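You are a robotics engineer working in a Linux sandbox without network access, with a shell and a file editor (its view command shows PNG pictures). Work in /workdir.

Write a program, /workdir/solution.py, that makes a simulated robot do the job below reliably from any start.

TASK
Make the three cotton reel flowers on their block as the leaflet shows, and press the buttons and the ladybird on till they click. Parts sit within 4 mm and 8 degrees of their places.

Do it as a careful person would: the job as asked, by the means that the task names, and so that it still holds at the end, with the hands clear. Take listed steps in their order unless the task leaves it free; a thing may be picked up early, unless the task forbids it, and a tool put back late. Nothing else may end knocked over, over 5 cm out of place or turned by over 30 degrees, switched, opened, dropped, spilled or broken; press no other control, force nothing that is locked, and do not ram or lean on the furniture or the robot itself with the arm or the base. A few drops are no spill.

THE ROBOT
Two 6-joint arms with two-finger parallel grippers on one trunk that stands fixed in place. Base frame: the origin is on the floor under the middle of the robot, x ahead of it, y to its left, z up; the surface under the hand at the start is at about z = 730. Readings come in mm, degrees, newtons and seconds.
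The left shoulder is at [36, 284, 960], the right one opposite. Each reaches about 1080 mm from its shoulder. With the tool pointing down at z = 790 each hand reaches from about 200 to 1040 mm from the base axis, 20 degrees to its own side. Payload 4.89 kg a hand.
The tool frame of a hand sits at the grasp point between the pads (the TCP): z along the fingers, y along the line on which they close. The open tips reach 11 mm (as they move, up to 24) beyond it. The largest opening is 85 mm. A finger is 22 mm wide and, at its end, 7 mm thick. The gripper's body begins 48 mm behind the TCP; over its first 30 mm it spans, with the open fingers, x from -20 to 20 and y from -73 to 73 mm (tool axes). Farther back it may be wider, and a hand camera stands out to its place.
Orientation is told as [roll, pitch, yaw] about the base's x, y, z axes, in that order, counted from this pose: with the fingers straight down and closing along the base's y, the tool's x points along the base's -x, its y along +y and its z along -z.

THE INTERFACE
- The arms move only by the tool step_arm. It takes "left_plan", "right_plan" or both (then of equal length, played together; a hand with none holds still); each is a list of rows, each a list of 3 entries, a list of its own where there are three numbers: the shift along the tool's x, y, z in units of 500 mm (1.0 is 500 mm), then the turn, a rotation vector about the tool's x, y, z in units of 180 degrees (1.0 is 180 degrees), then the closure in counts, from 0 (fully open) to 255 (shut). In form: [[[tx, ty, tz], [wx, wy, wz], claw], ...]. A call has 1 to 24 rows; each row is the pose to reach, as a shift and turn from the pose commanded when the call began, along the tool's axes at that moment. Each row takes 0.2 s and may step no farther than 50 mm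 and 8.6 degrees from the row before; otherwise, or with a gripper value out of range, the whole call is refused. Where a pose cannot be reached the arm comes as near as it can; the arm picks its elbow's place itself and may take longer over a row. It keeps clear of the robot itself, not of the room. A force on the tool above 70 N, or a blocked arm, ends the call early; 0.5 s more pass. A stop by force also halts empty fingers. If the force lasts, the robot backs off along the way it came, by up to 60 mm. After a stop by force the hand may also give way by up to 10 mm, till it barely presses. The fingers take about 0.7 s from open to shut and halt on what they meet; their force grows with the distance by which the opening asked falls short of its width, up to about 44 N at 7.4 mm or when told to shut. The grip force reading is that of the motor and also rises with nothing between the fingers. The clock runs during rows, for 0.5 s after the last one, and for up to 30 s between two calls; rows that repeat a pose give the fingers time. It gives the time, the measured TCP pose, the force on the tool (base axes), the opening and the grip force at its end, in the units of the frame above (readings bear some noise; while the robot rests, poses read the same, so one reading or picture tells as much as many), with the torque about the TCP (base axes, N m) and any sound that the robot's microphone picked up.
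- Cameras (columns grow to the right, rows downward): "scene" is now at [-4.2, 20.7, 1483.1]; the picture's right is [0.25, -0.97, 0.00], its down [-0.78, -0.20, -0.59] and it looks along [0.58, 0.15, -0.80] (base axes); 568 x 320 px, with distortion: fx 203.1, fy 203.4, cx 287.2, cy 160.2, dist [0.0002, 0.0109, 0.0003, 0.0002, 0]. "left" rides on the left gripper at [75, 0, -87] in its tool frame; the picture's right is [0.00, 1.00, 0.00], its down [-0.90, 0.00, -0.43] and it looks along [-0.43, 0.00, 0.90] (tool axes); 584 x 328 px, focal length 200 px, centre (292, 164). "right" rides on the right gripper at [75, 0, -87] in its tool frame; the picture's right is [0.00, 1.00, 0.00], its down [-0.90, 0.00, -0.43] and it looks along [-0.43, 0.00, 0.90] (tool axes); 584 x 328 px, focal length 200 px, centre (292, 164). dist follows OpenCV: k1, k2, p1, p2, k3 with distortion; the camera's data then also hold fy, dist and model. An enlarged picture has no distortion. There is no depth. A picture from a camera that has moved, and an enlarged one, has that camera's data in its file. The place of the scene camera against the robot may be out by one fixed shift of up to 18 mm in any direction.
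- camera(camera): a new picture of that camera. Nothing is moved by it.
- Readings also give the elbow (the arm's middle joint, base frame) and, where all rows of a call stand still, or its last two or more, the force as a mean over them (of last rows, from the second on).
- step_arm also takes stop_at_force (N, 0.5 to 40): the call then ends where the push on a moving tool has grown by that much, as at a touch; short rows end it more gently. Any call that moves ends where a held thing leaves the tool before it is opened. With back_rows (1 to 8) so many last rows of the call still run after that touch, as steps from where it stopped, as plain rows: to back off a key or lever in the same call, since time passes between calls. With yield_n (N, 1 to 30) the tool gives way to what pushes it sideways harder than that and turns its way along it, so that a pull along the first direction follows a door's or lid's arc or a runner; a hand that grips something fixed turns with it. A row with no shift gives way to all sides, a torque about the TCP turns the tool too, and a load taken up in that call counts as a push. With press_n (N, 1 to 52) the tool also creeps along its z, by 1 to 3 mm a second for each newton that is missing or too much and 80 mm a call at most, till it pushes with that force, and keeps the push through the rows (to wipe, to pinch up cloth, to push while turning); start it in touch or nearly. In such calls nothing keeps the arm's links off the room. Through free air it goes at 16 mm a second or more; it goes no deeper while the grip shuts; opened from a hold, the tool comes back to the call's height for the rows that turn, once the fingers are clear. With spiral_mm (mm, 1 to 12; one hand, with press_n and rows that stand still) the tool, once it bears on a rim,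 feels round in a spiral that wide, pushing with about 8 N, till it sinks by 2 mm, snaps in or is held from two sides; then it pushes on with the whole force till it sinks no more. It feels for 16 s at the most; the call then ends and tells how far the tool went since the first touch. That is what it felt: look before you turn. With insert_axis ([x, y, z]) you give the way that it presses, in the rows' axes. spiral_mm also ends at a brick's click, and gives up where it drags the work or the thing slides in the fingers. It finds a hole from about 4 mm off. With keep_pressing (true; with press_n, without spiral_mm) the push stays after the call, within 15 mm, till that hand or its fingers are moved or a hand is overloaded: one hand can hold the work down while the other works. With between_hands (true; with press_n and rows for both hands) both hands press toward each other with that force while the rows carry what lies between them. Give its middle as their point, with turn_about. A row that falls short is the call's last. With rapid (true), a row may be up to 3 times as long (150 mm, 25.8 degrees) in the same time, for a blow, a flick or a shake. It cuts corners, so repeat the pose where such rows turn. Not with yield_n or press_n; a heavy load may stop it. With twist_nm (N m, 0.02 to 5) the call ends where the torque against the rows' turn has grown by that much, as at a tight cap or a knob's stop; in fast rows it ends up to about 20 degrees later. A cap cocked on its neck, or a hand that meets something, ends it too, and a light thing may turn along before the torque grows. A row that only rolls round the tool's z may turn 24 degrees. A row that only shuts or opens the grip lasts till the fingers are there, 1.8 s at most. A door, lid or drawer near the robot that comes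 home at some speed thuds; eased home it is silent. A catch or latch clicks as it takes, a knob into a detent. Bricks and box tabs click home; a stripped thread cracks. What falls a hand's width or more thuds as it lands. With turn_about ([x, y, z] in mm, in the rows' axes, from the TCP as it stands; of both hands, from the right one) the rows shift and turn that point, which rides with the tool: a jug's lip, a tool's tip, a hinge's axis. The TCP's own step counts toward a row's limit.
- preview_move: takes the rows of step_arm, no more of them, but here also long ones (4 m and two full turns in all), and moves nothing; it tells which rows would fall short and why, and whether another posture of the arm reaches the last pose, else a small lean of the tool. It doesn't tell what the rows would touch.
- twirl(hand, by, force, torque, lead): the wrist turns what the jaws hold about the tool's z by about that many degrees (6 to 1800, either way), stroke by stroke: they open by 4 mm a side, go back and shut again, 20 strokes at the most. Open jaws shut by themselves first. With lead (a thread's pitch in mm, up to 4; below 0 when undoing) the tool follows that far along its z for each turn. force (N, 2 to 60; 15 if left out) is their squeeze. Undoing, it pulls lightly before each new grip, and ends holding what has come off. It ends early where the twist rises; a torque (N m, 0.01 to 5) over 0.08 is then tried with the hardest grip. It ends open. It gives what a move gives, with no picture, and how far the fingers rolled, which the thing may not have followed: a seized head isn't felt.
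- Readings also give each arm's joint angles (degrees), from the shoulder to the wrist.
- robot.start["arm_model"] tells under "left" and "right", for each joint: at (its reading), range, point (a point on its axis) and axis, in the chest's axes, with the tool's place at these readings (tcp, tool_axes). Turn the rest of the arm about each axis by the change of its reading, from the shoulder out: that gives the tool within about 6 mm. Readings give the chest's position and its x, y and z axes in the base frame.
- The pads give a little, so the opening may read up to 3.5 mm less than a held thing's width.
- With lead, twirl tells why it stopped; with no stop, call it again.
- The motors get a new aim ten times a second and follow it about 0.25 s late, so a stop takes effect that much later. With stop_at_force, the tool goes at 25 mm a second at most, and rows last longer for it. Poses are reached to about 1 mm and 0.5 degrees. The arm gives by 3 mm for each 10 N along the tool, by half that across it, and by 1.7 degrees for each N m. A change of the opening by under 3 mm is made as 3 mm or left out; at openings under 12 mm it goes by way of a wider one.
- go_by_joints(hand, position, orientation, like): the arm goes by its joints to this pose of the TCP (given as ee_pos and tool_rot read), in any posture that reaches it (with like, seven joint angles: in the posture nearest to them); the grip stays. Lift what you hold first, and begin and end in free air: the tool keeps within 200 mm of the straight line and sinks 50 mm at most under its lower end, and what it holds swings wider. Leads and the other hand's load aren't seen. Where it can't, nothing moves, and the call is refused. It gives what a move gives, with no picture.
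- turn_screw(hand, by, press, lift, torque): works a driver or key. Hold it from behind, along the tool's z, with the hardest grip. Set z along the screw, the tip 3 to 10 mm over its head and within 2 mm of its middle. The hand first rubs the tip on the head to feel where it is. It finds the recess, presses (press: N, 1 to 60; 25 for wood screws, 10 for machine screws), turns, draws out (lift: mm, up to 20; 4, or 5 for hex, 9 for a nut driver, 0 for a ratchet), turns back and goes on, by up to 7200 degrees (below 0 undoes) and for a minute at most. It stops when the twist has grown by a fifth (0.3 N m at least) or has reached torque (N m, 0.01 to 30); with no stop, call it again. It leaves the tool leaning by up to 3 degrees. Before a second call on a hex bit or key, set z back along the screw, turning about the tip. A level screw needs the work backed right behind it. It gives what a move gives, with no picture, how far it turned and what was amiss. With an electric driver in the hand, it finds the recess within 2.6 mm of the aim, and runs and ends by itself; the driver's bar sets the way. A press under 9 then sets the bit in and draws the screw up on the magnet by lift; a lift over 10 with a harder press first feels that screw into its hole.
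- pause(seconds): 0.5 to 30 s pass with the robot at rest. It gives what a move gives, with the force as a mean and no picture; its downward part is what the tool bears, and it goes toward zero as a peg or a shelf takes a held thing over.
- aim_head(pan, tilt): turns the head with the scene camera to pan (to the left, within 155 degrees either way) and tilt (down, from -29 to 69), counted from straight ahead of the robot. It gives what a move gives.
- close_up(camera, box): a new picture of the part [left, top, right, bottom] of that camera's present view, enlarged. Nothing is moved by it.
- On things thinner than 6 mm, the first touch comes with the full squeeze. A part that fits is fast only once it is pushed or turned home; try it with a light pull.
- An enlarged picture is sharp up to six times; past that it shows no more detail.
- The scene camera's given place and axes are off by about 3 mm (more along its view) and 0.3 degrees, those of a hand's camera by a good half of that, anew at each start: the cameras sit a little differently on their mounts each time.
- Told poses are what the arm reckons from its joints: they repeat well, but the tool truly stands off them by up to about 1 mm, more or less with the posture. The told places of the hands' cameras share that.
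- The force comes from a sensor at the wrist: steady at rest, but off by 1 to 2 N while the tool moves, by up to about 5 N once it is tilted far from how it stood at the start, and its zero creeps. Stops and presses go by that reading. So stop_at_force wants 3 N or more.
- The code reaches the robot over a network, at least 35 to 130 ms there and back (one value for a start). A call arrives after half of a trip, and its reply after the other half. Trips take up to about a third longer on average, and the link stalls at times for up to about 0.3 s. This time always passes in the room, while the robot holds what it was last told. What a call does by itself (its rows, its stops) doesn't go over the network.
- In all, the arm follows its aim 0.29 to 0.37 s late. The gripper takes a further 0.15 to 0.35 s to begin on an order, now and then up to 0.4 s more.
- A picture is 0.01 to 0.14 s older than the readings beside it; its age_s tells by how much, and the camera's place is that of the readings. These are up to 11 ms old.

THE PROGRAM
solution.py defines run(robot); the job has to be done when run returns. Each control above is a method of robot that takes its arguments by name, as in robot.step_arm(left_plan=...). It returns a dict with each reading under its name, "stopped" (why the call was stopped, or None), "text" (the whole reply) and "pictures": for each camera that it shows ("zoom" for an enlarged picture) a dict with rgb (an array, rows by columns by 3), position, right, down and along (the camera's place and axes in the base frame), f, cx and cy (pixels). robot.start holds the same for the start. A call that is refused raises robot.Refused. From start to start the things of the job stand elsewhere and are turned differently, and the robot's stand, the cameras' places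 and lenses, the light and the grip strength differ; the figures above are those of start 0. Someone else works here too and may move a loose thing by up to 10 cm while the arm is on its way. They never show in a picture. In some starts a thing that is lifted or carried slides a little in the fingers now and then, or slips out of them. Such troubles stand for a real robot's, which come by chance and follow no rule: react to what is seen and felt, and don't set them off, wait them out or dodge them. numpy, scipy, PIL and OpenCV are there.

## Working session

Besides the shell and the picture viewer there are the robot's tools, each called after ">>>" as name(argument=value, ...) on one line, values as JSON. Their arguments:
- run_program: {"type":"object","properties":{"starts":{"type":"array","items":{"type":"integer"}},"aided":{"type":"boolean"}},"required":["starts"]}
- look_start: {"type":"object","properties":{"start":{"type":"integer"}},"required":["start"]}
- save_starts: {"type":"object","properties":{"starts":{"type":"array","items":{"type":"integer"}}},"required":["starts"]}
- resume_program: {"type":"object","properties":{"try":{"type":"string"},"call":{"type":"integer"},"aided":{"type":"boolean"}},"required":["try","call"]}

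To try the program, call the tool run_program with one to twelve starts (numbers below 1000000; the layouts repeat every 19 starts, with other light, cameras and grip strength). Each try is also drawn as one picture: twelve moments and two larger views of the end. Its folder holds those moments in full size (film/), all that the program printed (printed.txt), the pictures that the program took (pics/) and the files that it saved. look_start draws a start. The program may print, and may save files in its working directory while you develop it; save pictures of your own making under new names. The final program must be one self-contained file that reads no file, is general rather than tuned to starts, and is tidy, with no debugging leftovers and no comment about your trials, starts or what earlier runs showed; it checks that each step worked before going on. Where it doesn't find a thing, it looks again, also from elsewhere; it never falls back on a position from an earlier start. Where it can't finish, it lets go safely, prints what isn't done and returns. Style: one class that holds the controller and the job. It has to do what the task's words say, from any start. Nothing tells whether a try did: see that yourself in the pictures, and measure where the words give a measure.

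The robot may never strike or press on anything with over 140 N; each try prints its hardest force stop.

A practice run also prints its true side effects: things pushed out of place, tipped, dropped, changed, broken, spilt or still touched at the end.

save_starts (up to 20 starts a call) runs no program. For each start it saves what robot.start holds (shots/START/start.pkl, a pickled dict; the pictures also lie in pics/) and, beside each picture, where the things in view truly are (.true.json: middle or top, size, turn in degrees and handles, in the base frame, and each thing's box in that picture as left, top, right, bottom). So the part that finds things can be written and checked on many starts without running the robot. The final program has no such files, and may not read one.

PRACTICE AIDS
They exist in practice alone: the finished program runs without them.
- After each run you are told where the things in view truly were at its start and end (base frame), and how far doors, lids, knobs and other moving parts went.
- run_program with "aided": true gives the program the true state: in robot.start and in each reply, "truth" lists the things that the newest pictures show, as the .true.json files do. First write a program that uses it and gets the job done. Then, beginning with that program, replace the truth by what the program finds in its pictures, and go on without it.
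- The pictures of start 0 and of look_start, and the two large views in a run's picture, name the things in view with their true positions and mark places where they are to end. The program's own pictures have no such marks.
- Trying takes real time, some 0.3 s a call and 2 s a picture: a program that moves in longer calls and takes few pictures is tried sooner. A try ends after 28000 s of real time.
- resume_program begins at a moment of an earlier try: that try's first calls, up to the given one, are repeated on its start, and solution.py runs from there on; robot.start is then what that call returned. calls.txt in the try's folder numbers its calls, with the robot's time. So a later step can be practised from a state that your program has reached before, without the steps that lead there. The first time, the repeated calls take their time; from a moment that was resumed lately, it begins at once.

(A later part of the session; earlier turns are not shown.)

```bash
cd /workdir && for s in 44 57 59 65 66 67; do echo "== $s"; grep -n "!! \(SABOTAGE\|TROUBLE\|GAVE\|MOVED\)\|> restage\|> roll\|> work_free\|^END" runs/035_start$s/log.txt | cut -c1-150 | sed 's/  */ /g' | head -70; done
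```

```text
== 44
29: !! SABOTAGE ladybird row 1 of 20 [531.7, -90.9, 832.6]
31:!! TROUBLE ladybird it slipped out of the fingers
35: !! MOVED wooden ladybird [ 553. -120. 742.] [ 556. -111. 738.] 155
47: > restage ladybird <T [ 558.9 -111. 744.6] t27.5 y167.5> [2] #117 right
52:!! TROUBLE ladybird the fingers did not close on it
56: !! MOVED pink tin flower [ 633. -281. 743.] [ 639. -276. 742.] 20
57: !! MOVED wooden ladybird [ 556. -111. 738.] [599. -75. 738.] 156
69: > restage ladybird <T [600.6 -74. 744.1] t21.8 y44.5> [2] #149 right
91: !! MOVED wooden ladybird [599. -75. 738.] [348. 32. 737.] 0
334: !! SABOTAGE purple reel row 16 of 20 [384.4, 139.9, 870.8]
336:!! TROUBLE purple reel it slipped out of the fingers
340: !! MOVED purple cotton reel [394. 407. 758.] [386. 154. 745.] 90
396: !! MOVED orange cotton reel [493. 318. 758.] [491. 401. 758.] 0
412: !! SABOTAGE orange reel row 15 of 20 [364.3, -0.2, 921.3]
414:!! TROUBLE orange reel it slipped out of the fingers
418: !! MOVED orange cotton reel [491. 401. 758.] [373. 32. 745.] 90
487: !! SABOTAGE pink flower row 8 of 15 [539.2, 91.8, 924.6]
489:!! TROUBLE pink flower it slipped out of the fingers
493: !! MOVED pink tin flower [ 639. -276. 742.] [552. -33. 736.] 0
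564: !! SABOTAGE purple flower row 1 of 7 [448.1, 149.0, 981.4]
566:!! TROUBLE purple flower it slipped out of the fingers
637: !! SABOTAGE orange flower row 9 of 15 [543.3, 18.0, 952.2]
639:!! TROUBLE orange flower it slipped out of the fingers
643: !! MOVED orange tin flower [ 575. -177. 744.] [549. -29. 736.] 0
772: !! SABOTAGE button on the purple flower row 3 of 13 [468.2, -54.8, 939.1]
774:!! TROUBLE button on the purple flower it slipped out of the fingers
851: !! SABOTAGE button on the orange flower row 6 of 20 [497.6, -208.1, 821.0]
853:!! TROUBLE button on the orange flower it slipped out of the fingers
955:END calls 1250 pics 400 clock 1728.6 real 1623
== 57
30: !! SABOTAGE ladybird row 2 of 7 [568.8, 245.7, 842.0]
32:!! TROUBLE ladybird it slipped out of the fingers
47: > restage ladybird <T [511.2 51. 744.9] t23.8 y80.5> [2] #121 left
59: !! MOVED wooden ladybird [510. 53. 738.] [359. 328. 737.] 0
259: !! SABOTAGE pink reel row 13 of 18 [498.0, 144.4, 973.9]
261:!! TROUBLE pink reel it slipped out of the fingers
265: !! MOVED pink cotton reel [385. 597. 754.] [438. 551. 15.] 90
279:!! TROUBLE pink reel it was not found
296:!! TROUBLE pink reel it was not found
313:!! TROUBLE pink reel it was not found
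330:!! TROUBLE pink reel it was not found
347:!! TROUBLE pink reel it was not found
364:!! TROUBLE pink reel it was not found
370:!! GAVE UP pink reel
388: !! SABOTAGE purple reel row 15 of 20 [468.1, 305.5, 950.7]
390:!! TROUBLE purple reel it slipped out of the fingers
394: !! MOVED purple cotton reel [362. 501. 758.] [540. 344. 745.] 90
464: !! SABOTAGE orange reel row 3 of 7 [435.9, 314.7, 889.8]
466:!! TROUBLE orange reel it slipped out of the fingers
539: !! SABOTAGE pink flower row 6 of 14 [499.7, 109.1, 917.9]
541:!! TROUBLE pink flower it slipped out of the fingers
545: !! MOVED pink tin flower [688. -98. 736.] [569. 98. 736.] 180
557: > restage pink flower <T [568.9 97.4 740.9] t0.4 y-49.8> [2] #1226 right
597: !! MOVED pink tin flower [569. 98. 736.] [351. 277. 736.] 180
610: > restage pink flower <T [351.6 276.8 740.6] t0.3 y-0.2> [2] #1297 right
702: > restage pink flower <T [353.3 276.2 740.4] t0.4 y-0.2> [2] #1400 right
806: > restage pink flower <T [352.5 276.5 740.3] t0.4 y0.0> [2] #1515 right
910: > restage pink flower <T [353.6 275.6 740.5] t0.4 y-45.1> [2] #1632 right
992: > restage pink flower <T [352.3 275.9 740.4] t0.5 y44.9> [2] #1729 right
1032: !! MOVED pink tin flower [352. 276. 736.] [341. 283. 736.] 0
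1036:!! GAVE UP pink flower
1054: !! SABOTAGE purple flower row 0 of 7 [417.6, 269.5, 981.6]
1056:!! TROUBLE purple flower it slipped out of the fingers
1071: > restage purple flower <T [583.3 166.6 740.9] t0.6 y-78.3> [2] #1841 right
1154: !! SABOTAGE orange flower row 3 of 7 [493.6, 322.0, 953.6]
1156:!! TROUBLE orange flower it slipped out of the fingers
1171: > restage orange flower <T [519.3 370.5 742.4] t4.9 y-31.9> [2] #1978 left
1176:!! TROUBLE orange flower it slipped out of the fingers
1191: > restage orange flower <T [523.4 371.6 742.1] t4.9 y58.0> [2] #2013 left
1197:!! TROUBLE orange flower it slipped out of the fingers
1212: > restage orange flower <T [526.4 368.5 741.8] t4.8 y44.0> [2] #2048 left
1217:!! TROUBLE orange flower it slipped out of the fingers
1232: > restage orange flower <T [530. 369.2 742. ] t4.7 y134.5> [2] #2083 left
1237:!! TROUBLE orange flower it slipped out of the fingers
1252: > restage orange flower <T [532. 366.6 742.1] t4.8 y-34.3> [2] #2118 left
1257:!! TROUBLE orange flower it slipped out of the fingers
1272: > restage orange flower <T [535.6 367.2 742. ] t4.8 y4.2> [2] #2153 left
1275:!! TROUBLE orange flower it has been moved
1281:!! GAVE UP orange flower
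1299: !! SABOTAGE button on the purple flower row 2 of 18 [562.5, -41.8, 820.4]
1301:!! TROUBLE button on the purple flower it slipped out of the fingers
1377: !! SABOTAGE button on the pink flower row 1 of 9 [442.3, 86.3, 903.8]
1379:!! TROUBLE button on the pink flower it slipped out of the fingers
1434:!! TROUBLE button on the pink flower its seat was not found
1444:!! GAVE UP pink flower
1476: !! SABOTAGE button on the orange flower row 1 of 9 [581.9, 179.3, 922.5]
1478:!! TROUBLE button on the orange flower it slipped out of the fingers
1533:!! TROUBLE button on the orange flower its seat was not found
1543:!! GAVE UP orange flower
1544:END calls 2488 pics 700 clock 3245.9 real 2670
== 59
29: !! SABOTAGE ladybird row 5 of 20 [490.5, -29.7, 833.7]
31:!! TROUBLE ladybird it slipped out of the fingers
35: !! MOVED wooden ladybird [465. -75. 743.] [486. -52. 738.] 156
47: > restage ladybird <T [487.6 -52.4 744.9] t24.5 y27.3> [2] #117 right
59: !! MOVED wooden ladybird [486. -52. 738.] [418. 174. 737.] 0
261: !! SABOTAGE pink reel row 4 of 16 [549.5, 259.4, 980.5]
263:!! TROUBLE pink reel it slipped out of the fingers
267: !! MOVED pink cotton reel [553. 401. 758.] [550. 362. 753.] 90
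268: !! MOVED orange cotton reel [530. 456. 758.] [440. 448. 758.] 0
333: !! SABOTAGE purple reel row 5 of 19 [513.0, 350.9, 952.6]
335:!! TROUBLE purple reel it slipped out of the fingers
339: !! MOVED purple cotton reel [561. 526. 750.] [526. 507. 750.] 0
406: !! SABOTAGE orange reel row 4 of 20 [445.1, 351.2, 830.5]
408:!! TROUBLE orange reel it slipped out of the fingers
412: !! MOVED orange cotton reel [440. 448. 758.] [470. 364. 753.] 90
475: !! SABOTAGE pink flower row 4 of 8 [518.4, 32.9, 926.6]
477:!! TROUBLE pink flower it slipped out of the fingers
492: > restage pink flower <T [555.2 -13.7 741.4] t0.2 y41.0> [2] #728 right
504: !! MOVED pink tin flower [ 656. -293. 740.] [414. 218. 736.] 0
572: !! SABOTAGE purple flower row 7 of 16 [567.4, 14.5, 912.4]
574:!! TROUBLE purple flower it slipped out of the fingers
578: !! MOVED purple tin flower [ 507. -265. 744.] [564. -2. 736.] 0
692: !! SABOTAGE button on the pink flower row 1 of 8 [432.1, 90.6, 966.4]
694:!! TROUBLE button on the pink flower it slipped out of the fingers
763: > restage button on the purple flower <T [582.3 -0.8 740.9] t1.4 y-3.2> [2] #1073 right
787: > restage button on the purple flower <P [404.9 196.9 740.2] t83.3 y-141.4> [2] #1120 right
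819: !! SABOTAGE button on the purple flower row 5 of 9 [580.9, 49.0, 980.5]
821:!! TROUBLE button on the purple flower it slipped out of the fingers
897: !! SABOTAGE button on the orange flower row 3 of 7 [561.4, 209.1, 954.4]
899:!! TROUBLE button on the orange flower it slipped out of the fingers
914: > restage button on the orange flower <T [507.3 155.2 740.8] t0.7 y4.6> [2] #1298 right
942: > restage button on the orange flower <P [400.7 198.6 740. ] t83.2 y-134.4> [2] #1347 right
1052:END calls 1461 pics 446 clock 2250.0 real 1978
== 65
30: !! SABOTAGE ladybird row 5 of 15 [375.3, 83.9, 841.4]
32:!! TROUBLE ladybird it slipped out of the fingers
36: !! MOVED wooden ladybird [403. -49. 745.] [371. 10. 737.] 180
51: > restage ladybird <T [371.6 9.3 745.1] t2.0 y-117.8> [2] #123 left
67: !! MOVED wooden ladybird [371. 10. 737.] [482. 289. 737.] 180
80: > restage ladybird <T [481. 290.4 744.8] t0.9 y18.5> [2] #168 left
102: !! MOVED wooden ladybird [482. 289. 737.] [398. 260. 742.] 90
115: > restage ladybird <P [395.7 252.9 741.7] t88.8 y114.0> [2] #219 left
127: !! MOVED wooden ladybird [398. 260. 742.] [462. 274. 737.] 0
142: !! MOVED wooden ladybird [462. 274. 737.] [542. 297. 737.] 0
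144:!! TROUBLE ladybird it has been moved
198:!! GAVE UP ladybird
340: !! SABOTAGE pink reel row 14 of 20 [453.8, 406.5, 850.5]
342:!! TROUBLE pink reel it slipped out of the fingers
346: !! MOVED pink cotton reel [424. 547. 754.] [429. 443. 753.] 90
416: !! SABOTAGE purple reel row 15 of 20 [589.6, 142.7, 915.1]
418:!! TROUBLE purple reel it slipped out of the fingers
422: !! MOVED purple cotton reel [572. 512. 758.] [618. 304. 745.] 90
583: !! SABOTAGE purple flower row 8 of 15 [561.7, 86.5, 981.9]
585:!! TROUBLE purple flower it slipped out of the fingers
589: !! MOVED purple tin flower [ 527. -144. 744.] [556. 68. 736.] 0
659: !! SABOTAGE orange flower row 2 of 11 [404.3, 167.8, 992.3]
661:!! TROUBLE orange flower it slipped out of the fingers
676: > restage orange flower <T [528.6 48.9 741.2] t0.7 y-26.4> [2] #956 right
681:!! TROUBLE orange flower it slipped out of the fingers
696: > restage orange flower <T [520.5 50. 740.8] t0.5 y-73.9> [2] #989 right
701:!! TROUBLE orange flower it slipped out of the fingers
716: > restage orange flower <T [536.2 77.4 740.9] t0.9 y90.6> [2] #1022 right
737: !! MOVED orange tin flower [521. 49. 736.] [412. 266. 736.] 0
861: !! SABOTAGE button on the purple flower row 3 of 10 [574.2, 106.6, 980.6]
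863:!! TROUBLE button on the purple flower it slipped out of the fingers
933: > restage button on the orange flower <P [706.1 -89.2 729.7] t0.0 y-6.5> [2] #1278 right
965: !! SABOTAGE button on the orange flower row 0 of 9 [547.8, 50.0, 892.0]
967:!! TROUBLE button on the orange flower it slipped out of the fingers
1072:END calls 1425 pics 445 clock 2174.1 real 1934
== 66
30: !! SABOTAGE ladybird row 2 of 14 [449.7, 38.1, 840.4]
32:!! TROUBLE ladybird it slipped out of the fingers
36: !! MOVED wooden ladybird [468. 1. 745.] [453. 12. 745.] 0
284: !! SABOTAGE purple reel row 11 of 20 [397.8, 279.2, 931.9]
286:!! TROUBLE purple reel it slipped out of the fingers
290: !! MOVED purple cotton reel [383. 534. 758.] [346. 334. 745.] 90
355: !! SABOTAGE orange reel row 13 of 20 [435.8, 335.7, 953.6]
357:!! TROUBLE orange reel it slipped out of the fingers
361: !! MOVED orange cotton reel [392. 631. 750.] [472. 303. 750.] 0
427: !! SABOTAGE pink flower row 1 of 13 [516.4, -29.1, 843.1]
429:!! TROUBLE pink flower it slipped out of the fingers
596: !! SABOTAGE button on the pink flower row 5 of 9 [428.7, 85.2, 925.2]
598:!! TROUBLE button on the pink flower it slipped out of the fingers
675: !! SABOTAGE button on the purple flower row 2 of 11 [550.9, 42.3, 933.8]
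677:!! TROUBLE button on the purple flower it slipped out of the fingers
753: !! SABOTAGE button on the orange flower row 5 of 15 [584.3, 20.3, 854.8]
755:!! TROUBLE button on the orange flower it slipped out of the fingers
856:END calls 1091 pics 345 clock 1475.0 real 1363
== 67
30: !! SABOTAGE ladybird row 12 of 20 [438.2, 87.6, 842.1]
32:!! TROUBLE ladybird it slipped out of the fingers
36: !! MOVED wooden ladybird [465. -51. 745.] [461. 83. 737.] 180
48: > restage ladybird <T [460.6 81.4 744.7] t2.0 y-132.3> [2] #117 right
60: !! MOVED wooden ladybird [461. 83. 737.] [534. 69. 737.] 180
73: > restage ladybird <T [533.8 67.2 744.7] t0.1 y155.4> [2] #161 right
81:!! TROUBLE ladybird it slipped out of the fingers
85: !! MOVED wooden ladybird [534. 69. 737.] [436. 73. 737.] 0
283: !! SABOTAGE pink reel row 0 of 4 [436.2, 123.1, 892.6]
285:!! TROUBLE pink reel it slipped out of the fingers
289: !! MOVED pink cotton reel [508. 549. 750.] [452. 92. 745.] 90
354: !! SABOTAGE purple reel row 2 of 7 [581.5, 132.7, 918.3]
356:!! TROUBLE purple reel it slipped out of the fingers
429: !! SABOTAGE orange reel row 13 of 20 [456.1, 317.7, 991.3]
431:!! TROUBLE orange reel it slipped out of the fingers
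435: !! MOVED orange cotton reel [413. 492. 758.] [557. 278. 745.] 90
500: !! SABOTAGE pink flower row 8 of 14 [639.3, 164.5, 925.6]
502:!! TROUBLE pink flower it slipped out of the fingers
506: !! MOVED pink tin flower [ 616. -221. 744.] [588. 126. 736.] 0
573: !! SABOTAGE purple flower row 4 of 16 [545.1, 74.7, 842.8]
575:!! TROUBLE purple flower it slipped out of the fingers
579: !! MOVED purple tin flower [ 499. -170. 744.] [516. -40. 747.] 13
645: !! SABOTAGE orange flower row 1 of 10 [488.6, 37.2, 909.9]
647:!! TROUBLE orange flower it slipped out of the fingers
717: !! SABOTAGE button on the pink flower row 8 of 13 [640.6, 170.3, 926.7]
719:!! TROUBLE button on the pink flower it slipped out of the fingers
794: !! SABOTAGE button on the purple flower row 0 of 7 [454.0, 259.0, 982.3]
796:!! TROUBLE button on the purple flower it slipped out of the fingers
815:!! TROUBLE button on the purple flower the fingers met something on their way down
830: > restage button on the purple flower <T [545.7 169.6 776.7] t1.0 y1.4> [2] #1157 right
832: > work_free button on the purple flower <T [545.7 169.6 776.7] t1.0 y1.4> [2] #1157 right
836: > restage button on the purple flower <T [545.7 169.6 776.7] t1.0 y1.4> [2] #1157 right
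838: > work_free button on the purple flower <T [545.7 169.6 776.7] t1.0 y1.4> [2] #1157 right
842: > restage button on the purple flower <T [545.7 169.6 776.7] t1.0 y1.4> [2] #1157 right
844: > work_free button on the purple flower <T [545.7 169.6 776.7] t1.0 y1.4> [2] #1157 right
848:!! TROUBLE button on the purple flower no hand can take it
862: > restage button on the purple flower <T [545.7 169.8 776.9] t0.7 y-1.4> [2] #1177 right
864: > work_free button on the purple flower <T [545.7 169.8 776.9] t0.7 y-1.4> [2] #1177 right
868: > restage button on the purple flower <T [545.7 169.8 776.9] t0.7 y-1.4> [2] #1177 right
870: > work_free button on the purple flower <T [545.7 169.8 776.9] t0.7 y-1.4> [2] #1177 right
874: > restage button on the purple flower <T [545.7 169.8 776.9] t0.7 y-1.4> [2] #1177 right
876: > work_free button on the purple flower <T [545.7 169.8 776.9] t0.7 y-1.4> [2] #1177 right
880:!! TROUBLE button on the purple flower no hand can take it
894: > restage button on the purple flower <T [545.7 169.8 776.7] t1.4 y3.5> [2] #1197 right
896: > work_free button on the purple flower <T [545.7 169.8 776.7] t1.4 y3.5> [2] #1197 right
900: > restage button on the purple flower <T [545.7 169.8 776.7] t1.4 y3.5> [2] #1197 right
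902: > work_free button on the purple flower <T [545.7 169.8 776.7] t1.4 y3.5> [2] #1197 right
906: > restage button on the purple flower <T [545.7 169.8 776.7] t1.4 y3.5> [2] #1197 right
908: > work_free button on the purple flower <T [545.7 169.8 776.7] t1.4 y3.5> [2] #1197 right
912:!! TROUBLE button on the purple flower no hand can take it
926: > restage button on the purple flower <T [545.7 169.6 776.8] t0.7 y-9.5> [2] #1217 right
928: > work_free button on the purple flower <T [545.7 169.6 776.8] t0.7 y-9.5> [2] #1217 right
932: > restage button on the purple flower <T [545.7 169.6 776.8] t0.7 y-9.5> [2] #1217 right
934: > work_free button on the purple flower <T [545.7 169.6 776.8] t0.7 y-9.5> [2] #1217 right
938: > restage button on the purple flower <T [545.7 169.6 776.8] t0.7 y-9.5> [2] #1217 right
940: > work_free button on the purple flower <T [545.7 169.6 776.8] t0.7 y-9.5> [2] #1217 right
944:!! TROUBLE button on the purple flower no hand can take it
958: > restage button on the purple flower <T [545.7 169.6 776.6] t1.9 y9.9> [2] #1237 right
960: > work_free button on the purple flower <T [545.7 169.6 776.6] t1.9 y9.9> [2] #1237 right
964: > restage button on the purple flower <T [545.7 169.6 776.6] t1.9 y9.9> [2] #1237 right
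966: > work_free button on the purple flower <T [545.7 169.6 776.6] t1.9 y9.9> [2] #1237 right
970: > restage button on the purple flower <T [545.7 169.6 776.6] t1.9 y9.9> [2] #1237 right
972: > work_free button on the purple flower <T [545.7 169.6 776.6] t1.9 y9.9> [2] #1237 right
976:!! TROUBLE button on the purple flower no hand can take it
981:!! GAVE UP button on the purple flower
991: > restage button on the orange flower <T [545.8 169.7 776.8] t1.6 y-9.2> [2] #1257 right
993: > work_free button on the orange flower <T [545.8 169.7 776.8] t1.6 y-9.2> [2] #1257 right
997: > restage button on the orange flower <T [545.8 169.7 776.8] t1.6 y-9.2> [2] #1257 right
999: > work_free button on the orange flower <T [545.8 169.7 776.8] t1.6 y-9.2> [2] #1257 right
1003: > restage button on the orange flower <T [545.8 169.7 776.8] t1.6 y-9.2> [2] #1257 right
```

```bash
cd /workdir && sed -n '557,720p' runs/035_start57/log.txt | grep -v "^ *= \|block <P\|things\|> survey" | cut -c1-200 | awk '{k=$0; gsub(/[-0-9. ]+/,"",k); if(k==p){n++} else {if(n>1)print "   (x" n ")"; print; n=1}; p=k}' | head -90
```

```text
  > restage pink flower <T [568.9  97.4 740.9] t0.4 y-49.8> [2] #1226 right
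    PREVIEW right hand would fall short: row 13, 14, 15, 16, 17 (row 13: the arm would meet the other arm; short by 12.0 mm and 3.0 degrees; no clear posture reaches the last pose from here; it does w
   (x5)
    PREVIEW right hand would fall short: row 18, 19, 20, 21, 22 (row 18: the arm would meet the other arm; short by 35.0 mm and 11.0 degrees; no clear posture reaches the last pose from here; it does 
    PREVIEW right hand would fall short: row 14, 15, 16, 17 (row 14: the arm would meet the other arm; short by 36.0 mm and 9.0 degrees; no clear posture reaches the last pose from here; it does with 
   (x2)
    PREVIEW right hand would fall short: row 13, 14 (row 13: the arm would meet the other arm; short by 73.0 mm and 0.0 degrees; no clear posture reaches the last pose from here; it does with the tool
   (x2)
    PREVIEW right hand would fall short: row 13, 14, 15, 16, 17 (row 13: the arm would meet the other arm; short by 21.0 mm and 5.0 degrees; no clear posture reaches the last pose from here; it does w
   (x4)
    PREVIEW right hand would fall short: row 13, 14, 15, 16, 17 (row 13: the arm would meet the other arm; short by 45.0 mm and 10.0 degrees; no clear posture reaches the last pose from here; it does 
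   (x2)
    PREVIEW right hand would fall short: row 14, 15, 16, 17 (row 14: the arm would meet the other arm; short by 52.0 mm and 13.0 degrees; no clear posture reaches the last pose from here; it does with
   (x3)
    PREVIEW right hand would fall short: row 17, 18, 19 (row 17: the arm would meet the other arm; short by 12.0 mm and 3.0 degrees; no clear posture reaches the last pose from here; it does with the 
    PREVIEW right hand would fall short: row 12, 13, 14, 15, 16 (row 12: the arm would meet the other arm; short by 23.0 mm and 5.0 degrees; no clear posture reaches the last pose from here; it does w
   (x4)
    PREVIEW right hand would fall short: row 12, 13, 14, 15, 16 (row 12: the arm would meet the other arm; short by 31.0 mm and 6.0 degrees; no clear posture reaches the last pose from here)
   (x2)
    PREVIEW right hand would fall short: row 13, 14, 15, 16 (row 13: the arm would meet the other arm; short by 41.0 mm and 9.0 degrees; no clear posture reaches the last pose from here; it does with 
   (x2)
    > pick pink flower <T [568.9  97.4 751.4] t0.4 y40.2> #1255 right
      ~ refine flower [393] by [ 0.1 -0.2 -0. ] [0. 0. 0.] share 0.97 err [ 0.  -0.8 -1.1] tilt 179.6/180 yaw 8.5
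      - feel <T [568.9  97.3 751.3] t0.4 y40.1> = 0.91
   (x2)
    > set_down [8] #1263 right
      #1269 {'stop_at_force': 5.0} [351.8, 276.9, 751.9] F [0.2, 0.4, 1.9] op 58.1 stopped in row 9 (right hand): the force on the tool changed by as much as was asked; the  []
      - feel <T [352.1 276.5 731. ] t0.5 y90.0> 3.00 = 20.87
      > let_go 35 #1269 right
        - feel <T [351.8 276.8 786.9] t0.5 y90.0> 5.00 10.00 = 0.37
      !! MOVED pink tin flower [569.  98. 736.] [351. 277. 736.] 180
> fit pink flower #1278 right
  > locate pink flower #1278 right
    > examine flower [347.9 275.  744. ] #1278 right
      - search flower (view view view) [347.9 275.  744. ] = (<T [351.6 276.8 740.6] t0.3 y-0.2> 0.66)
  > restage pink flower <T [351.6 276.8 740.6] t0.3 y-0.2> [2] #1297 right
    > pick pink flower <T [340.6 283.2 748.6] t60.3 y149.8> #1298 right
      PREVIEW right hand would fall short: row 12, 13, 14, 15 (row 12: the arm would meet the other arm; short by 59.0 mm and 12.0 degrees; no clear posture reaches the last pose from here; it does wi
   (x2)
    > pick pink flower <T [342.1 282.3 747.6] t60.3 y149.8> #1301 right
      PREVIEW right hand would fall short: row 12, 13, 14, 15 (row 12: the arm would meet the other arm; short by 58.0 mm and 12.0 degrees; no clear posture reaches the last pose from here; it does wi
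   (x2)
    PREVIEW right hand would fall short: row 15, 16, 17, 18 (row 15: the arm would meet the other arm; short by 18.0 mm and 5.0 degrees; no clear posture reaches the last pose from here; it does with 
   (x4)
    PREVIEW right hand would fall short: row 14, 15, 16, 17, 18 (row 14: the arm would meet the other arm; short by 3.0 mm and 1.0 degrees; no clear posture reaches the last pose from here; it does wi
   (x2)
    PREVIEW right hand would fall short: row 12, 13, 14, 15 (row 12: the arm would meet the other arm; short by 53.0 mm and 11.0 degrees; no clear posture reaches the last pose from here; it does with
   (x5)
    PREVIEW right hand would fall short: row 16, 17, 18, 19, 20 (row 16: the arm would meet the other arm; short by 3.0 mm and 1.0 degrees; no clear posture reaches the last pose from here; it does wi
    PREVIEW right hand would fall short: row 14, 15 (row 14: the arm would meet the other arm; short by 55.0 mm and 0.0 degrees; another posture of the arm reaches the last pose)
   (x2)
    PREVIEW right hand would fall short: row 12, 13, 14, 15, 16 (row 12: the arm would meet the other arm; short by 22.0 mm and 5.0 degrees; no clear posture reaches the last pose from here; it does w
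   (x4)
    PREVIEW right hand would fall short: row 12, 13, 14, 15, 16 (row 12: the arm would meet the other arm; short by 30.0 mm and 6.0 degrees; no clear posture reaches the last pose from here)
   (x2)
    PREVIEW right hand would fall short: row 13, 14, 15, 16 (row 13: the arm would meet the other arm; short by 38.0 mm and 8.0 degrees; no clear posture reaches the last pose from here; it does with 
   (x6)
    PREVIEW right hand would fall short: row 14, 15, 16, 17, 18 (row 14: the arm would meet the other arm; short by 5.0 mm and 1.0 degrees; no clear posture reaches the last pose from here; it does wi
   (x2)
    PREVIEW right hand would fall short: row 12, 13, 14, 15 (row 12: the arm would meet the other arm; short by 68.0 mm and 14.0 degrees; no clear posture reaches the last pose from here; it does with
   (x2)
    PREVIEW right hand would fall short: row 11, 12, 13, 14, 15 (row 11: the arm would meet the other arm; short by 6.0 mm and 1.0 degrees; no clear posture reaches the last pose from here; it does wi
   (x2)
    PREVIEW right hand would fall short: row 11, 12, 13, 14, 15 (row 11: the arm would meet the other arm; short by 10.0 mm and 2.0 degrees; no clear posture reaches the last pose from here; it does w
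   (x2)
    PREVIEW right hand would fall short: row 14, 15 (row 14: the arm would meet the other arm; short by 58.0 mm and 0.0 degrees; another posture of the arm reaches the last pose)
   (x2)
    > pick pink flower <T [342.7 282.  750.6] t50.3 y149.8> #1340 right
      PREVIEW right hand would fall short: row 11, 12, 13, 14 (row 11: the arm would meet the other arm; short by 6.0 mm and 1.0 degrees; no clear posture reaches the last pose from here; it does with
   (x2)
    > pick pink flower <T [340.6 283.2 748.6] t60.3 y149.8> #1343 right
      PREVIEW right hand would fall short: row 12, 13, 14, 15 (row 12: the arm would meet the other arm; short by 59.0 mm and 12.0 degrees; no clear posture reaches the last pose from here; it does wi
   (x2)
    > pick pink flower <T [342.7 271.8 750.6] t50.1 y-150.0> #1346 right
      PREVIEW right hand would fall short: row 17, 18 (row 17: the arm would meet the robot's body; short by 26.0 mm and 0.0 degrees; another posture of the arm reaches the last pose)
   (x2)
    > pick pink flower <T [344.1 281.2 749.3] t50.3 y149.8> #1349 right
      PREVIEW right hand would fall short: row 11, 12, 13, 14 (row 11: the arm would meet the other arm; short by 4.0 mm and 1.0 degrees; no clear posture reaches the last pose from here; it does with
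   (x2)
    > pick pink flower <T [342.1 282.3 747.6] t60.3 y149.8> #1352 right
      PREVIEW right hand would fall short: row 12, 13, 14, 15 (row 12: the arm would meet the other arm; short by 58.0 mm and 12.0 degrees; no clear posture reaches the last pose from here; it does wi
   (x2)
    > pick pink flower <T [344.  272.6 749.3] t50.1 y-150.0> #1355 right
      PREVIEW right hand would fall short: row 17, 18 (row 17: the arm would meet the robot's body; short by 27.0 mm and 0.0 degrees; another posture of the arm reaches the last pose)
   (x2)
    > pick pink flower <T [351.5 276.9 751. ] t0.3 y89.8> #1358 right
      ~ refine flower [405] by [-0.2 -0.  -0. ] [-0.  0. -0.] share 0.97 err [ 0.4 -0.2 -1.4] tilt 179.7/180 yaw -10.3
      - feel <T [351.4 276.9 751. ] t0.3 y89.8> = 0.53
   (x2)
    > set_down [8] #1366 right
```

```bash
cd /workdir && sed -n '1171,1200p' runs/035_start57/log.txt | grep -v "^ *= \|block <P\|things\|> survey" | cut -c1-260; echo; sed -n '676,745p' runs/035_start65/log.txt | grep -v "^ *= \|block <P\|things\|> survey" | cut -c1-260 | head -50
```

```text
  > restage orange flower <T [519.3 370.5 742.4] t4.9 y-31.9> [2] #1978 left
    > pick orange flower <T [509.3 368.5 752.4] t50.1 y4.3> #1979 left
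      ~ refine flower [522] by [ 0.  -0.   0.1] [-0. -0.  0.] share 0.84 err [-0.7  0.  -0.5] tilt 175.1/175 yaw -24.6
      - feel <T [509.4 368.5 752.5] t50.1 y4.3> = 0.50
      #1987 {'stop_at_force': 15.0} [510.3, 369.4, 772.0] F [3.2, 0.3, 2.2] op 0.0 stopped in row 5 (left hand): the held thing left the tool; the commanded pose is now the  []
!! TROUBLE orange flower it slipped out of the fingers
> recover #1987 left
  - feel <T [510.4 369.4 812.2] t50.4 y4.6> 5.00 10.00 = 0.49
> fit orange flower #1995 left
  > locate orange flower #1995 left
    > examine flower [520.7 368.2 744. ] #1995 left
      - search flower (view view view) [520.7 368.2 744. ] = (<T [523.4 371.6 742.1] t4.9 y58.0> 0.67)
  > restage orange flower <T [523.4 371.6 742.1] t4.9 y58.0> [2] #2013 left
    > pick orange flower <T [517.8 379.3 752.8] t46.3 y-59.2> #2014 left
      ~ refine flower [534] by [ 0.1 -0.1  0.2] [0.  0.  0.1] share 0.66 err [-0.5  0.  -0.7] tilt 175.1/175 yaw 25.3
      #2020 {'stop_at_force': 5.0} [518.9, 379.2, 754.6] F [2.3, 1.3, 2.7] op 71.9 stopped in row 10 (left hand): the force on the tool changed by as much as was asked; the  []
      - feel <T [517.9 379.2 752.9] t46.3 y-59.2> = 1.91
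      #2022 {'stop_at_force': 15.0} [518.7, 379.2, 773.8] F [2.5, 1.0, 1.5] op 0.0 stopped in row 5 (left hand): the held thing left the tool; the commanded pose is now the  []
!! TROUBLE orange flower it slipped out of the fingers
> recover #2022 left
  - feel <T [518.7 379.3 813.8] t46.3 y-59.6> 5.00 10.00 = 0.00

  > restage orange flower <T [528.6  48.9 741.2] t0.7 y-26.4> [2] #956 right
    > pick orange flower <T [528.5  42.7 751.2] t40.7 y89.3> #957 right
      ~ refine flower [299] by [0.1 0.2 0.2] [-0.   0.  -0.1] share 0.86 
      - feel <T [528.6  42.9 751.4] t40.7 y89.4> = 0.81
      #965 {'stop_at_force': 15.0} [528.3, 43.4, 771.9] F [0.1, 1.3, 3.0] op 31.1 stopped in row 5 (right hand): the held thing left the tool; the commanded pose is now the []
!! TROUBLE orange flower it slipped out of the fingers
> recover #965 right
  - feel <T [528.3  43.4 812. ] t40.8 y89.3> 5.00 10.00 = 0.59
> fit orange flower #974 right
  > locate orange flower #974 right
    > examine flower [517.3  47.8 744.1] #974 right
      - search flower (view view view) [517.3  47.8 744.1] = (<T [520.5  50.  740.8] t0.5 y-73.9> 0.75)
  > restage orange flower <T [520.5  50.  740.8] t0.5 y-73.9> [2] #989 right
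    > pick orange flower <T [525.4  46.4 750.8] t39.8 y144.8> #990 right
      ~ refine flower [311] by [-0.2  0.1  0.1] [-0. -0. -0.] share 0.31 err [-0.6  1.1 -1.1] tilt 179.5/180 yaw 18.5
      - feel <T [525.2  46.5 751. ] t39.8 y144.9> = 0.80
      #998 {'stop_at_force': 15.0} [526.8, 44.1, 782.7] F [-0.8, -7.0, 25.7] op 14.4 stopped in row 8 (right hand): the force on the tool changed by as much as was asked; the  []
!! TROUBLE orange flower it slipped out of the fingers
> recover #998 right
  - feel <T [526.7  42.1 824.2] t40.0 y144.5> 5.00 10.00 = 10.14
> fit orange flower #1007 right
  > locate orange flower #1007 right
    > examine flower [535.2  68.8 744.1] #1007 right
      - search flower (view view view) [535.2  68.8 744.1] = (<T [536.2  77.4 740.9] t0.9 y90.6> 0.65)
  > restage orange flower <T [536.2  77.4 740.9] t0.9 y90.6> [2] #1022 right
    PREVIEW right hand would fall short: row 14, 15 (row 14: the arm would meet the other arm; short by 56.0 mm and 0.0 degrees; no clear posture reaches the last pose from here; it does with the tool turned by [
    PREVIEW right hand would fall short: row 19, 20 (row 19: the arm would meet the other arm; short by 56.0 mm and 0.0 degrees; no clear posture reaches the last pose from here; it does with the tool turned by [
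    > pick orange flower <T [541.7  70.5 751. ] t30.5 y129.3> #1025 right
      ~ refine flower [323] by [-0.2  0.2  0.2] [ 0.  -0.   0.1] share 0.66 
      - feel <T [541.5  70.7 751.1] t30.5 y129.2> = 1.11
      - feel <T [542.8  70.7 788.3] t30.4 y129.2> 5.00 15.00 = 2.63
    > set_down [2] #1033 right
      PREVIEW right hand would fall short: row 14, 15 (row 14: the arm would meet the other arm; short by 59.0 mm and 0.0 degrees; no clear posture reaches the last pose from here; it does with the tool turned by [
      PREVIEW right hand would fall short: row 14, 15 (row 14: the arm would meet the other arm; short by 59.0 mm and 0.0 degrees; no clear posture reaches the last pose from here; it does with the tool turned by [
      PREVIEW right hand would fall short: row 17, 18 (row 17: the arm would meet the other arm; short by 19.0 mm and 0.0 degrees; no clear posture reaches the last pose from here; it does with the tool turned by [
      #1046 {'stop_at_force': 5.0} [418.7, 266.9, 763.0] F [-1.3, 4.4, -0.4] op 55.5 stopped in row 9 (right hand): the force on the tool changed by as much as was asked; the  []
      - feel <T [418.8 266.6 727.2] t70.6 y141.0> 3.00 = 35.80
      > let_go 35 #1046 right
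        - feel <T [418.6 266.9 797.9] t70.6 y141.0> 5.00 10.00 = 1.01
      NO ROUTE <T [ 300. -290. 1400.] t0.0 y0.0>
      - feel <T [418.7 265.9 980. ] t70.6 y141.0> 5.00 15.00 = 1.02
      #1052 {} [419.7, 265.8, 1115.0] F [-0.7, 1.0, 0.1] op 70.3  ['right hand out of reach, approached as far as the arm can: row 1 (row 1: the arm would meet the other arm; short by 7.0 mm and 6.0 degrees)']
      #1053 {} [419.7, 265.8, 1115.0] F [-0.7, 1.2, 0.1] op 70.3  ['right hand out of reach, approached as far as the arm can: row 1 (row 1: the arm would meet the other arm; short by 42.0 mm and 2.0 degrees)']
      !! MOVED orange tin flower [521.  49. 736.] [412. 266. 736.] 0
> fit orange flower #1057 right
  > locate orange flower #1057 right
    > examine flower [404.7 261.2 744.1] #1057 right
      - search flower (view view view) [404.7 261.2 744.1] = (<P [411.3 266.  729.1] t0.3 y41.2> 0.65)
      ~ refine flower [328, 329, 330] by [ 0. -0.  0.] [-0. -0.  0.] share 0.86 err [-0.7  0.  -0.9] tilt 0.0/0 yaw -0.3
```

```bash
cd /workdir && sed -n '794,850p' runs/035_start67/log.txt | cut -c1-230; cat t_plan.py
```

```text
      !! SABOTAGE button on the purple flower row 0 of 7 [454.0, 259.0, 982.3]
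      #1102 {} [454.0, 259.0, 982.3] F [0.5, -0.4, 0.7] op 0.0 sabotage []
!! TROUBLE button on the purple flower it slipped out of the fingers
> recover #1102 right
  - feel <T [ 454.   259.  1022.3] t0.5 y42.1> 5.00 10.00 = 0.45
  > survey None #1104 right
    block <P [479.9 178.4 766.4] t0.0 y-167.2> leaflet <P [634.  148.5 730.4] t0.0 y0.6> shift [ -5.3   1.8 -11.4] table 730.4
    things ye[720 667]36886 ye[610 154]268 ye[540 163]324
> fit button on the purple flower #1110 right
  > locate button on the purple flower #1110 right
    > examine button [610.3 154.1 744.4] #1110 right
      - search button (view view view) [610.3 154.1 744.4] = (<P [619.3 156.9 739.7] t12.5 y3.4> 0.58)
      = <P [619.3 156.9 739.7] t12.5 y3.4>
    > survey None #1120 right
      block <P [479.9 178.4 766.4] t0.0 y-167.2> leaflet <P [634.  148.5 730.4] t0.0 y0.6> shift [ -5.3   1.8 -11.4] table 730.4
      things ye[720 666]36828 ye[610 154]264 ye[540 164]324
    = <P [619.3 156.9 739.7] t12.5 y3.4>
  > pick button on the purple flower <T [616.2 152.2 765.2] t12.5 y-10.9> #1126 right
    ~ refine button [358] by [0.1 0.1 0. ] [ 0. -0. -0.] share 0.32 err [-1.2 -3.   2.9] tilt 12.5/129 yaw 0.0
    #1132 {'stop_at_force': 5.0} [616.2, 150.7, 772.0] F [-0.1, -0.7, 0.5] op 36.3 stopped in row 10 (right hand): the force on the tool changed by as much as was asked; the []
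    - feel <T [616.3 152.3 765.2] t12.5 y-10.9> = 6.97
!! TROUBLE button on the purple flower the fingers met something on their way down
> recover #1132 right
  - feel <T [616.2 150.6 832.1] t12.6 y-10.8> 5.00 10.00 = 0.58
  > survey None #1134 right
    block <P [479.9 178.4 766.4] t0.0 y-167.2> leaflet <P [634.  148.5 730.4] t0.0 y0.6> shift [ -5.3   1.8 -11.4] table 730.4
    things ye[720 666]36789 ye[610 154]266 ye[539 163]330
> fit button on the purple flower #1141 right
  > locate button on the purple flower #1141 right
    > examine button [539.4 163.4 780.4] #1141 right
      - search button (view view view) [539.4 163.4 780.4] = (<T [545.7 169.6 776.7] t1.0 y1.4> 0.89)
      = <T [545.7 169.6 776.7] t1.0 y1.4>
    > survey None #1150 right
      block <P [479.9 178.4 766.4] t0.0 y-167.2> leaflet <P [634.  148.5 730.4] t0.0 y0.6> shift [ -5.3   1.8 -11.4] table 730.4
      things ye[720 666]36888 ye[610 154]270 ye[540 163]332
    = <T [545.7 169.6 776.7] t1.0 y1.4>
  > restage button on the purple flower <T [545.7 169.6 776.7] t1.0 y1.4> [2] #1157 right
    = False
  > work_free button on the purple flower <T [545.7 169.6 776.7] t1.0 y1.4> [2] #1157 right
    - rollings right button on the purple flower <T [545.7 169.6 776.7] t1.0 y1.4> = [0]
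    - rollings left button on the purple flower <T [545.7 169.6 776.7] t1.0 y1.4> = [0]
    = False
  > restage button on the purple flower <T [545.7 169.6 776.7] t1.0 y1.4> [2] #1157 right
    = False
  > work_free button on the purple flower <T [545.7 169.6 776.7] t1.0 y1.4> [2] #1157 right
    - rollings right button on the purple flower <T [545.7 169.6 776.7] t1.0 y1.4> = [0]
    - rollings left button on the purple flower <T [545.7 169.6 776.7] t1.0 y1.4> = [0]
    = False
  > restage button on the purple flower <T [545.7 169.6 776.7] t1.0 y1.4> [2] #1157 right
    = False
  > work_free button on the purple flower <T [545.7 169.6 776.7] t1.0 y1.4> [2] #1157 right
    - rollings right button on the purple flower <T [545.7 169.6 776.7] t1.0 y1.4> = [0]
    - rollings left button on the purple flower <T [545.7 169.6 776.7] t1.0 y1.4> = [0]
    = False
!! TROUBLE button on the purple flower no hand can take it
> recover #1157 right
  > survey None #1157 right
import re,pickle,time,sys
exec(open('/workdir/main.py').read())
np.set_printoptions(suppress=True,precision=1,linewidth=200)
L={}; s=None
for l in open('/workdir/all_truth.txt'):
    if l.startswith('==='): s=int(l.split()[-1]); L[s]=[]; continue
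    m=re.match(r'\s+(.*?) \[(.*?)\] \[(.*?)\] (\S+) (\d+) \[(.*?)\]',l)
    if m: L[s].append(dict(name=m[1],c=np.array(eval(m[2])),yaw=float(m[4]),tilt=int(m[5]),top=eval(m[6])[1]))
start=pickle.load(open('shots/0/start.pkl','rb'))
rng=np.random.default_rng(int(sys.argv[1]) if len(sys.argv)>1 else 0)
for s,T in [(s,L[s]) for s in (eval(sys.argv[2]) if len(sys.argv)>2 else range(19))]:
    M=FlowerMaker(Record(start=start)); M.doubt=0; t0=time.time()
    g=lambda n:[t for t in T if n in t['name']]
    c=g('long')[0]['c']+[45,-338,0]; M.leaflet=shift(c[0],c[1],730); M.boards=[M.leaflet@shift(-140,k*280) for k in(1,-1)]
    b=g('block')[0]; M.block=shift(*b['c'][:2],766)@turn(z=b['yaw'])
    M.rack=[prism(shift(*t['c']),764,4,15,32) for t in g('stem') if 'board' not in t['name']]
    items=[t for t in T if not any(k in t['name'] for k in('board','block','leaflet'))]
    for t in items:
        n=t['name']; t['thing']=Record(prism=prism(shift(*t['c']),*( (t['top']+8,10) if 'stem' in n else (782,24) if 'reel' in n else (758,31) if 'tin' in n else (758,17))))
    shirt=Record(prism=prism(M.leaflet@shift(74,505),800,4,100,100)); out=[]
    for p in M.parts:
        k=p.shape.kind; cand=[t for t in items if k in t['name'] and (k in('ladybird','button') or p.name.split()[0] in t['name'])]
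        if not cand: out.append('?'); p.placed=True; continue
        t=cand[0]; M.things=[x['thing'] for x in items]+[shirt]
        h=min(SIDES,key=lambda n:(130-t['c'][1])*SIDES[n]); M.hand=h; nv=len(M.viewpoints(t['c'],AROUND,None))
        items=[x for x in items if x is not t]; M.things=[x['thing'] for x in items]+[shirt]
        # tilt away from the nearest board edge
        bd=min(M.boards,key=lambda B:norm(B[:3,3]-t['c'])); q=carry(inverse(bd),t['c']); a=(0 if q[0]>0 else 180) if abs(abs(q[0])-140)<abs(abs(q[1])-100) else (90 if q[1]>0 else -90)
        if t['tilt']>60: a=rng.uniform(0,360)
        P=shift(*t['c'])@turn(z=a)@turn(y=t['tilt'])@turn(z=t['yaw']-a)@shift(z=-p.shape.height/2)
        r={hh:M.direct_ways(hh,p,P) for hh in SIDES}; best=min([(v[0][0],hh,v[0][1]) for hh,v in r.items() if v],key=lambda x:x[0],default=None)
        txt='%s%.0f'%(best[1][0],best[0]) if best else 'NONE:'+p.name+str([len(list(itertools.islice(M.staging_ways(hh,p,P),2))) for hh in SIDES])
        if best:
            M.hand=best[1]; w=best[2]; M.held=Record(part=p,grip=w.grip,width=w.width)
            pl=M.placings(M.hand,p,w.grip,w.width)[0][1]
            if not M.viewpoints(carry(M.block@p.seat,p.entry*UP),PAST,pl@w.grip): txt+='NOPAST'
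            M.held=None
        out.append(txt+('' if nv else 'NOLOOK')); p.placed=True
    print(s,' '.join(out),'%.0fs'%(time.time()-t0),flush=True)
```

```bash
cd /workdir && sed -n '1003,1130p' runs/035_start67/log.txt | grep -v "^ *= \|block <P\|things\|> survey" | cut -c1-200 | head -70; cat dv.py | head -60
```

```text
  > restage button on the orange flower <T [545.8 169.7 776.8] t1.6 y-9.2> [2] #1257 right
  > work_free button on the orange flower <T [545.8 169.7 776.8] t1.6 y-9.2> [2] #1257 right
    - rollings right button on the orange flower <T [545.8 169.7 776.8] t1.6 y-9.2> = [0]
    - rollings left button on the orange flower <T [545.8 169.7 776.8] t1.6 y-9.2> = [0]
!! TROUBLE button on the orange flower no hand can take it
> recover #1257 right
> fit button on the orange flower #1261 right
  > locate button on the orange flower #1261 right
    > examine button [539.4 163.4 780.4] #1261 right
      - search button (view view view) [539.4 163.4 780.4] = (<T [545.6 169.7 777. ] t0.9 y-7.4> 0.87)
  > restage button on the orange flower <T [545.6 169.7 777. ] t0.9 y-7.4> [2] #1277 right
  > work_free button on the orange flower <T [545.6 169.7 777. ] t0.9 y-7.4> [2] #1277 right
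    - rollings right button on the orange flower <T [545.6 169.7 777. ] t0.9 y-7.4> = [0]
    - rollings left button on the orange flower <T [545.6 169.7 777. ] t0.9 y-7.4> = [0]
  > restage button on the orange flower <T [545.6 169.7 777. ] t0.9 y-7.4> [2] #1277 right
  > work_free button on the orange flower <T [545.6 169.7 777. ] t0.9 y-7.4> [2] #1277 right
    - rollings right button on the orange flower <T [545.6 169.7 777. ] t0.9 y-7.4> = [0]
    - rollings left button on the orange flower <T [545.6 169.7 777. ] t0.9 y-7.4> = [0]
  > restage button on the orange flower <T [545.6 169.7 777. ] t0.9 y-7.4> [2] #1277 right
  > work_free button on the orange flower <T [545.6 169.7 777. ] t0.9 y-7.4> [2] #1277 right
    - rollings right button on the orange flower <T [545.6 169.7 777. ] t0.9 y-7.4> = [0]
    - rollings left button on the orange flower <T [545.6 169.7 777. ] t0.9 y-7.4> = [0]
!! TROUBLE button on the orange flower no hand can take it
> recover #1277 right
> fit button on the orange flower #1281 right
  > locate button on the orange flower #1281 right
    > examine button [610.4 153.6 744.4] #1281 right
      - search button (view view view) [610.4 153.6 744.4] = (<T [617.5 152.5 748.8] t38.5 y-144.4> 0.63)
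  > restage button on the orange flower <T [617.5 152.5 748.8] t38.5 y-144.4> [2] #1297 right
    > pick button on the orange flower <T [610.1 145.6 765.4] t31.4 y136.5> #1298 right
      ~ refine button [447] by [ 0.  -0.1 -0.1] [ 0. -0. -0.] share 0.30 err [-2.2 -2.3  2.6] tilt 141.5/129 yaw 0.0
      - feel <T [610.2 145.5 765.3] t31.4 y136.5> = 0.29
      #1305 {} [611.7, 145.1, 773.4] F [-1.4, -0.5, 3.0] op 0.0 stopped in row 2 (right hand): the held thing left the tool; the commanded pose is now the []
!! TROUBLE button on the orange flower the fingers did not close on it
> recover #1305 right
  - feel <T [611.8 145.1 812.2] t32.2 y136.5> 5.00 10.00 = 0.57
> fit button on the orange flower #1314 right
  > locate button on the orange flower #1314 right
    > examine button [539.5 163.3 780.4] #1314 right
      - search button (view view view) [539.5 163.3 780.4] = (<T [545.5 169.5 776.6] t2.1 y-6.8> 0.87)
  > restage button on the orange flower <T [545.5 169.5 776.6] t2.1 y-6.8> [2] #1330 right
  > work_free button on the orange flower <T [545.5 169.5 776.6] t2.1 y-6.8> [2] #1330 right
    - rollings right button on the orange flower <T [545.5 169.5 776.6] t2.1 y-6.8> = [0]
    - rollings left button on the orange flower <T [545.5 169.5 776.6] t2.1 y-6.8> = [0]
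  > restage button on the orange flower <T [545.5 169.5 776.6] t2.1 y-6.8> [2] #1330 right
  > work_free button on the orange flower <T [545.5 169.5 776.6] t2.1 y-6.8> [2] #1330 right
    - rollings right button on the orange flower <T [545.5 169.5 776.6] t2.1 y-6.8> = [0]
    - rollings left button on the orange flower <T [545.5 169.5 776.6] t2.1 y-6.8> = [0]
  > restage button on the orange flower <T [545.5 169.5 776.6] t2.1 y-6.8> [2] #1330 right
  > work_free button on the orange flower <T [545.5 169.5 776.6] t2.1 y-6.8> [2] #1330 right
    - rollings right button on the orange flower <T [545.5 169.5 776.6] t2.1 y-6.8> = [0]
    - rollings left button on the orange flower <T [545.5 169.5 776.6] t2.1 y-6.8> = [0]
!! TROUBLE button on the orange flower no hand can take it
> recover #1330 right
> fit button on the orange flower #1334 right
  > locate button on the orange flower #1334 right
    > examine button [539.6 163.3 780.4] #1334 right
      - search button (view view view) [539.6 163.3 780.4] = (<T [545.6 169.5 776.8] t0.5 y-12.8> 0.88)
  > restage button on the orange flower <T [545.6 169.5 776.8] t0.5 y-12.8> [2] #1350 right
  > work_free button on the orange flower <T [545.6 169.5 776.8] t0.5 y-12.8> [2] #1350 right
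    - rollings right button on the orange flower <T [545.6 169.5 776.8] t0.5 y-12.8> = [0]
    - rollings left button on the orange flower <T [545.6 169.5 776.8] t0.5 y-12.8> = [0]
  > restage button on the orange flower <T [545.6 169.5 776.8] t0.5 y-12.8> [2] #1350 right
  > work_free button on the orange flower <T [545.6 169.5 776.8] t0.5 y-12.8> [2] #1350 right
    - rollings right button on the orange flower <T [545.6 169.5 776.8] t0.5 y-12.8> = [0]
    - rollings left button on the orange flower <T [545.6 169.5 776.8] t0.5 y-12.8> = [0]
  > restage button on the orange flower <T [545.6 169.5 776.8] t0.5 y-12.8> [2] #1350 right
  > work_free button on the orange flower <T [545.6 169.5 776.8] t0.5 y-12.8> [2] #1350 right
    - rollings right button on the orange flower <T [545.6 169.5 776.8] t0.5 y-12.8> = [0]
    - rollings left button on the orange flower <T [545.6 169.5 776.8] t0.5 y-12.8> = [0]
import pickle,glob,sys,time
exec(open('/workdir/main.py').read())
np.set_printoptions(suppress=True,precision=2,linewidth=200)
_C={}
def meta(run):
    if run not in _C: _C.clear(); _C[run]=pickle.load(open(glob.glob(f'/workdir/runs/{run}*/meta.pkl')[0],'rb'))
    return _C[run]
def V(run,n):
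    m=meta(run)[n]; rgb=cv2.imdecode(m['png'],1); v=make_view(dict(m['pic'],rgb=rgb)); v.pose=m['pose']; v.tint-=m['cast']; v.rgb=rgb; v.m=m; return v
def bright(im): return cv2.convertScaleAbs(im,alpha=min(2.5,120/max(np.median(im),1)))
def plain(v,w=420):
    im=np.zeros((328,584,3),np.uint8); a=v.rgb[:328,:584,::-1]; im[:a.shape[0],:a.shape[1]]=a
    im=cv2.resize(im,(w,w*328//584),interpolation=cv2.INTER_AREA); cv2.putText(im,str(v.m['n']),(3,14),0,.5,(0,255,255)); return im
def overlay(shape,pose,view,half=None,size=300,reach=.6):
    e=find_edges(shape,pose,view,reach); P=middle_of(shape,pose); c=project(view,P)
    r=(half or max(shape.radius,shape.height/2)*1.5)*view.focal/depth_of(view,P); k=size/2/r
    im=bright(cv2.warpAffine(view.rgb[...,::-1].copy(),np.array([[k,0,size/2-k*c[0]],[0,k,size/2-k*c[1]]]),(size,size),flags=cv2.INTER_CUBIC))
    if e:
        for p,w,m in zip(project(view,carry(pose,e.points)),e.weight,edge_misses([e],pose)):
            cv2.circle(im,tuple(np.round(((p-c)*k+size/2)*16).astype(int)),16,(0,255,0) if w>.5 and abs(m)<.45 else (255,0,0) if w<=.5 else (0,0,255),-1,shift=4)
    return im
def sheet(ims,cols,name='/workdir/pics/m.png'):
    ims=list(ims)
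    while len(ims)%cols: ims.append(ims[0]*0)
    cv2.imwrite(name,np.vstack([np.hstack(ims[i:i+cols]) for i in range(0,len(ims),cols)]))
PARTS={p.name:p for p in leaflet_steps()}
def truth_pose(v,key,shape,near=None):
    T=[t for t in v.m['truth'] if key in t['name']]; t=min(T,key=lambda t:norm(np.array(t['centre'])-(v.m['point'] if near is None else near)))
    return shift(*t['centre'])@turn(z=t['yaw'])@shift(z=-shape.height/2),t
if __name__=='__main__' and len(sys.argv)>2:
    ns=[int(x) for x in sys.argv[2:]]; sheet([plain(V(sys.argv[1],n)) for n in ns],min(3,len(ns)))
```

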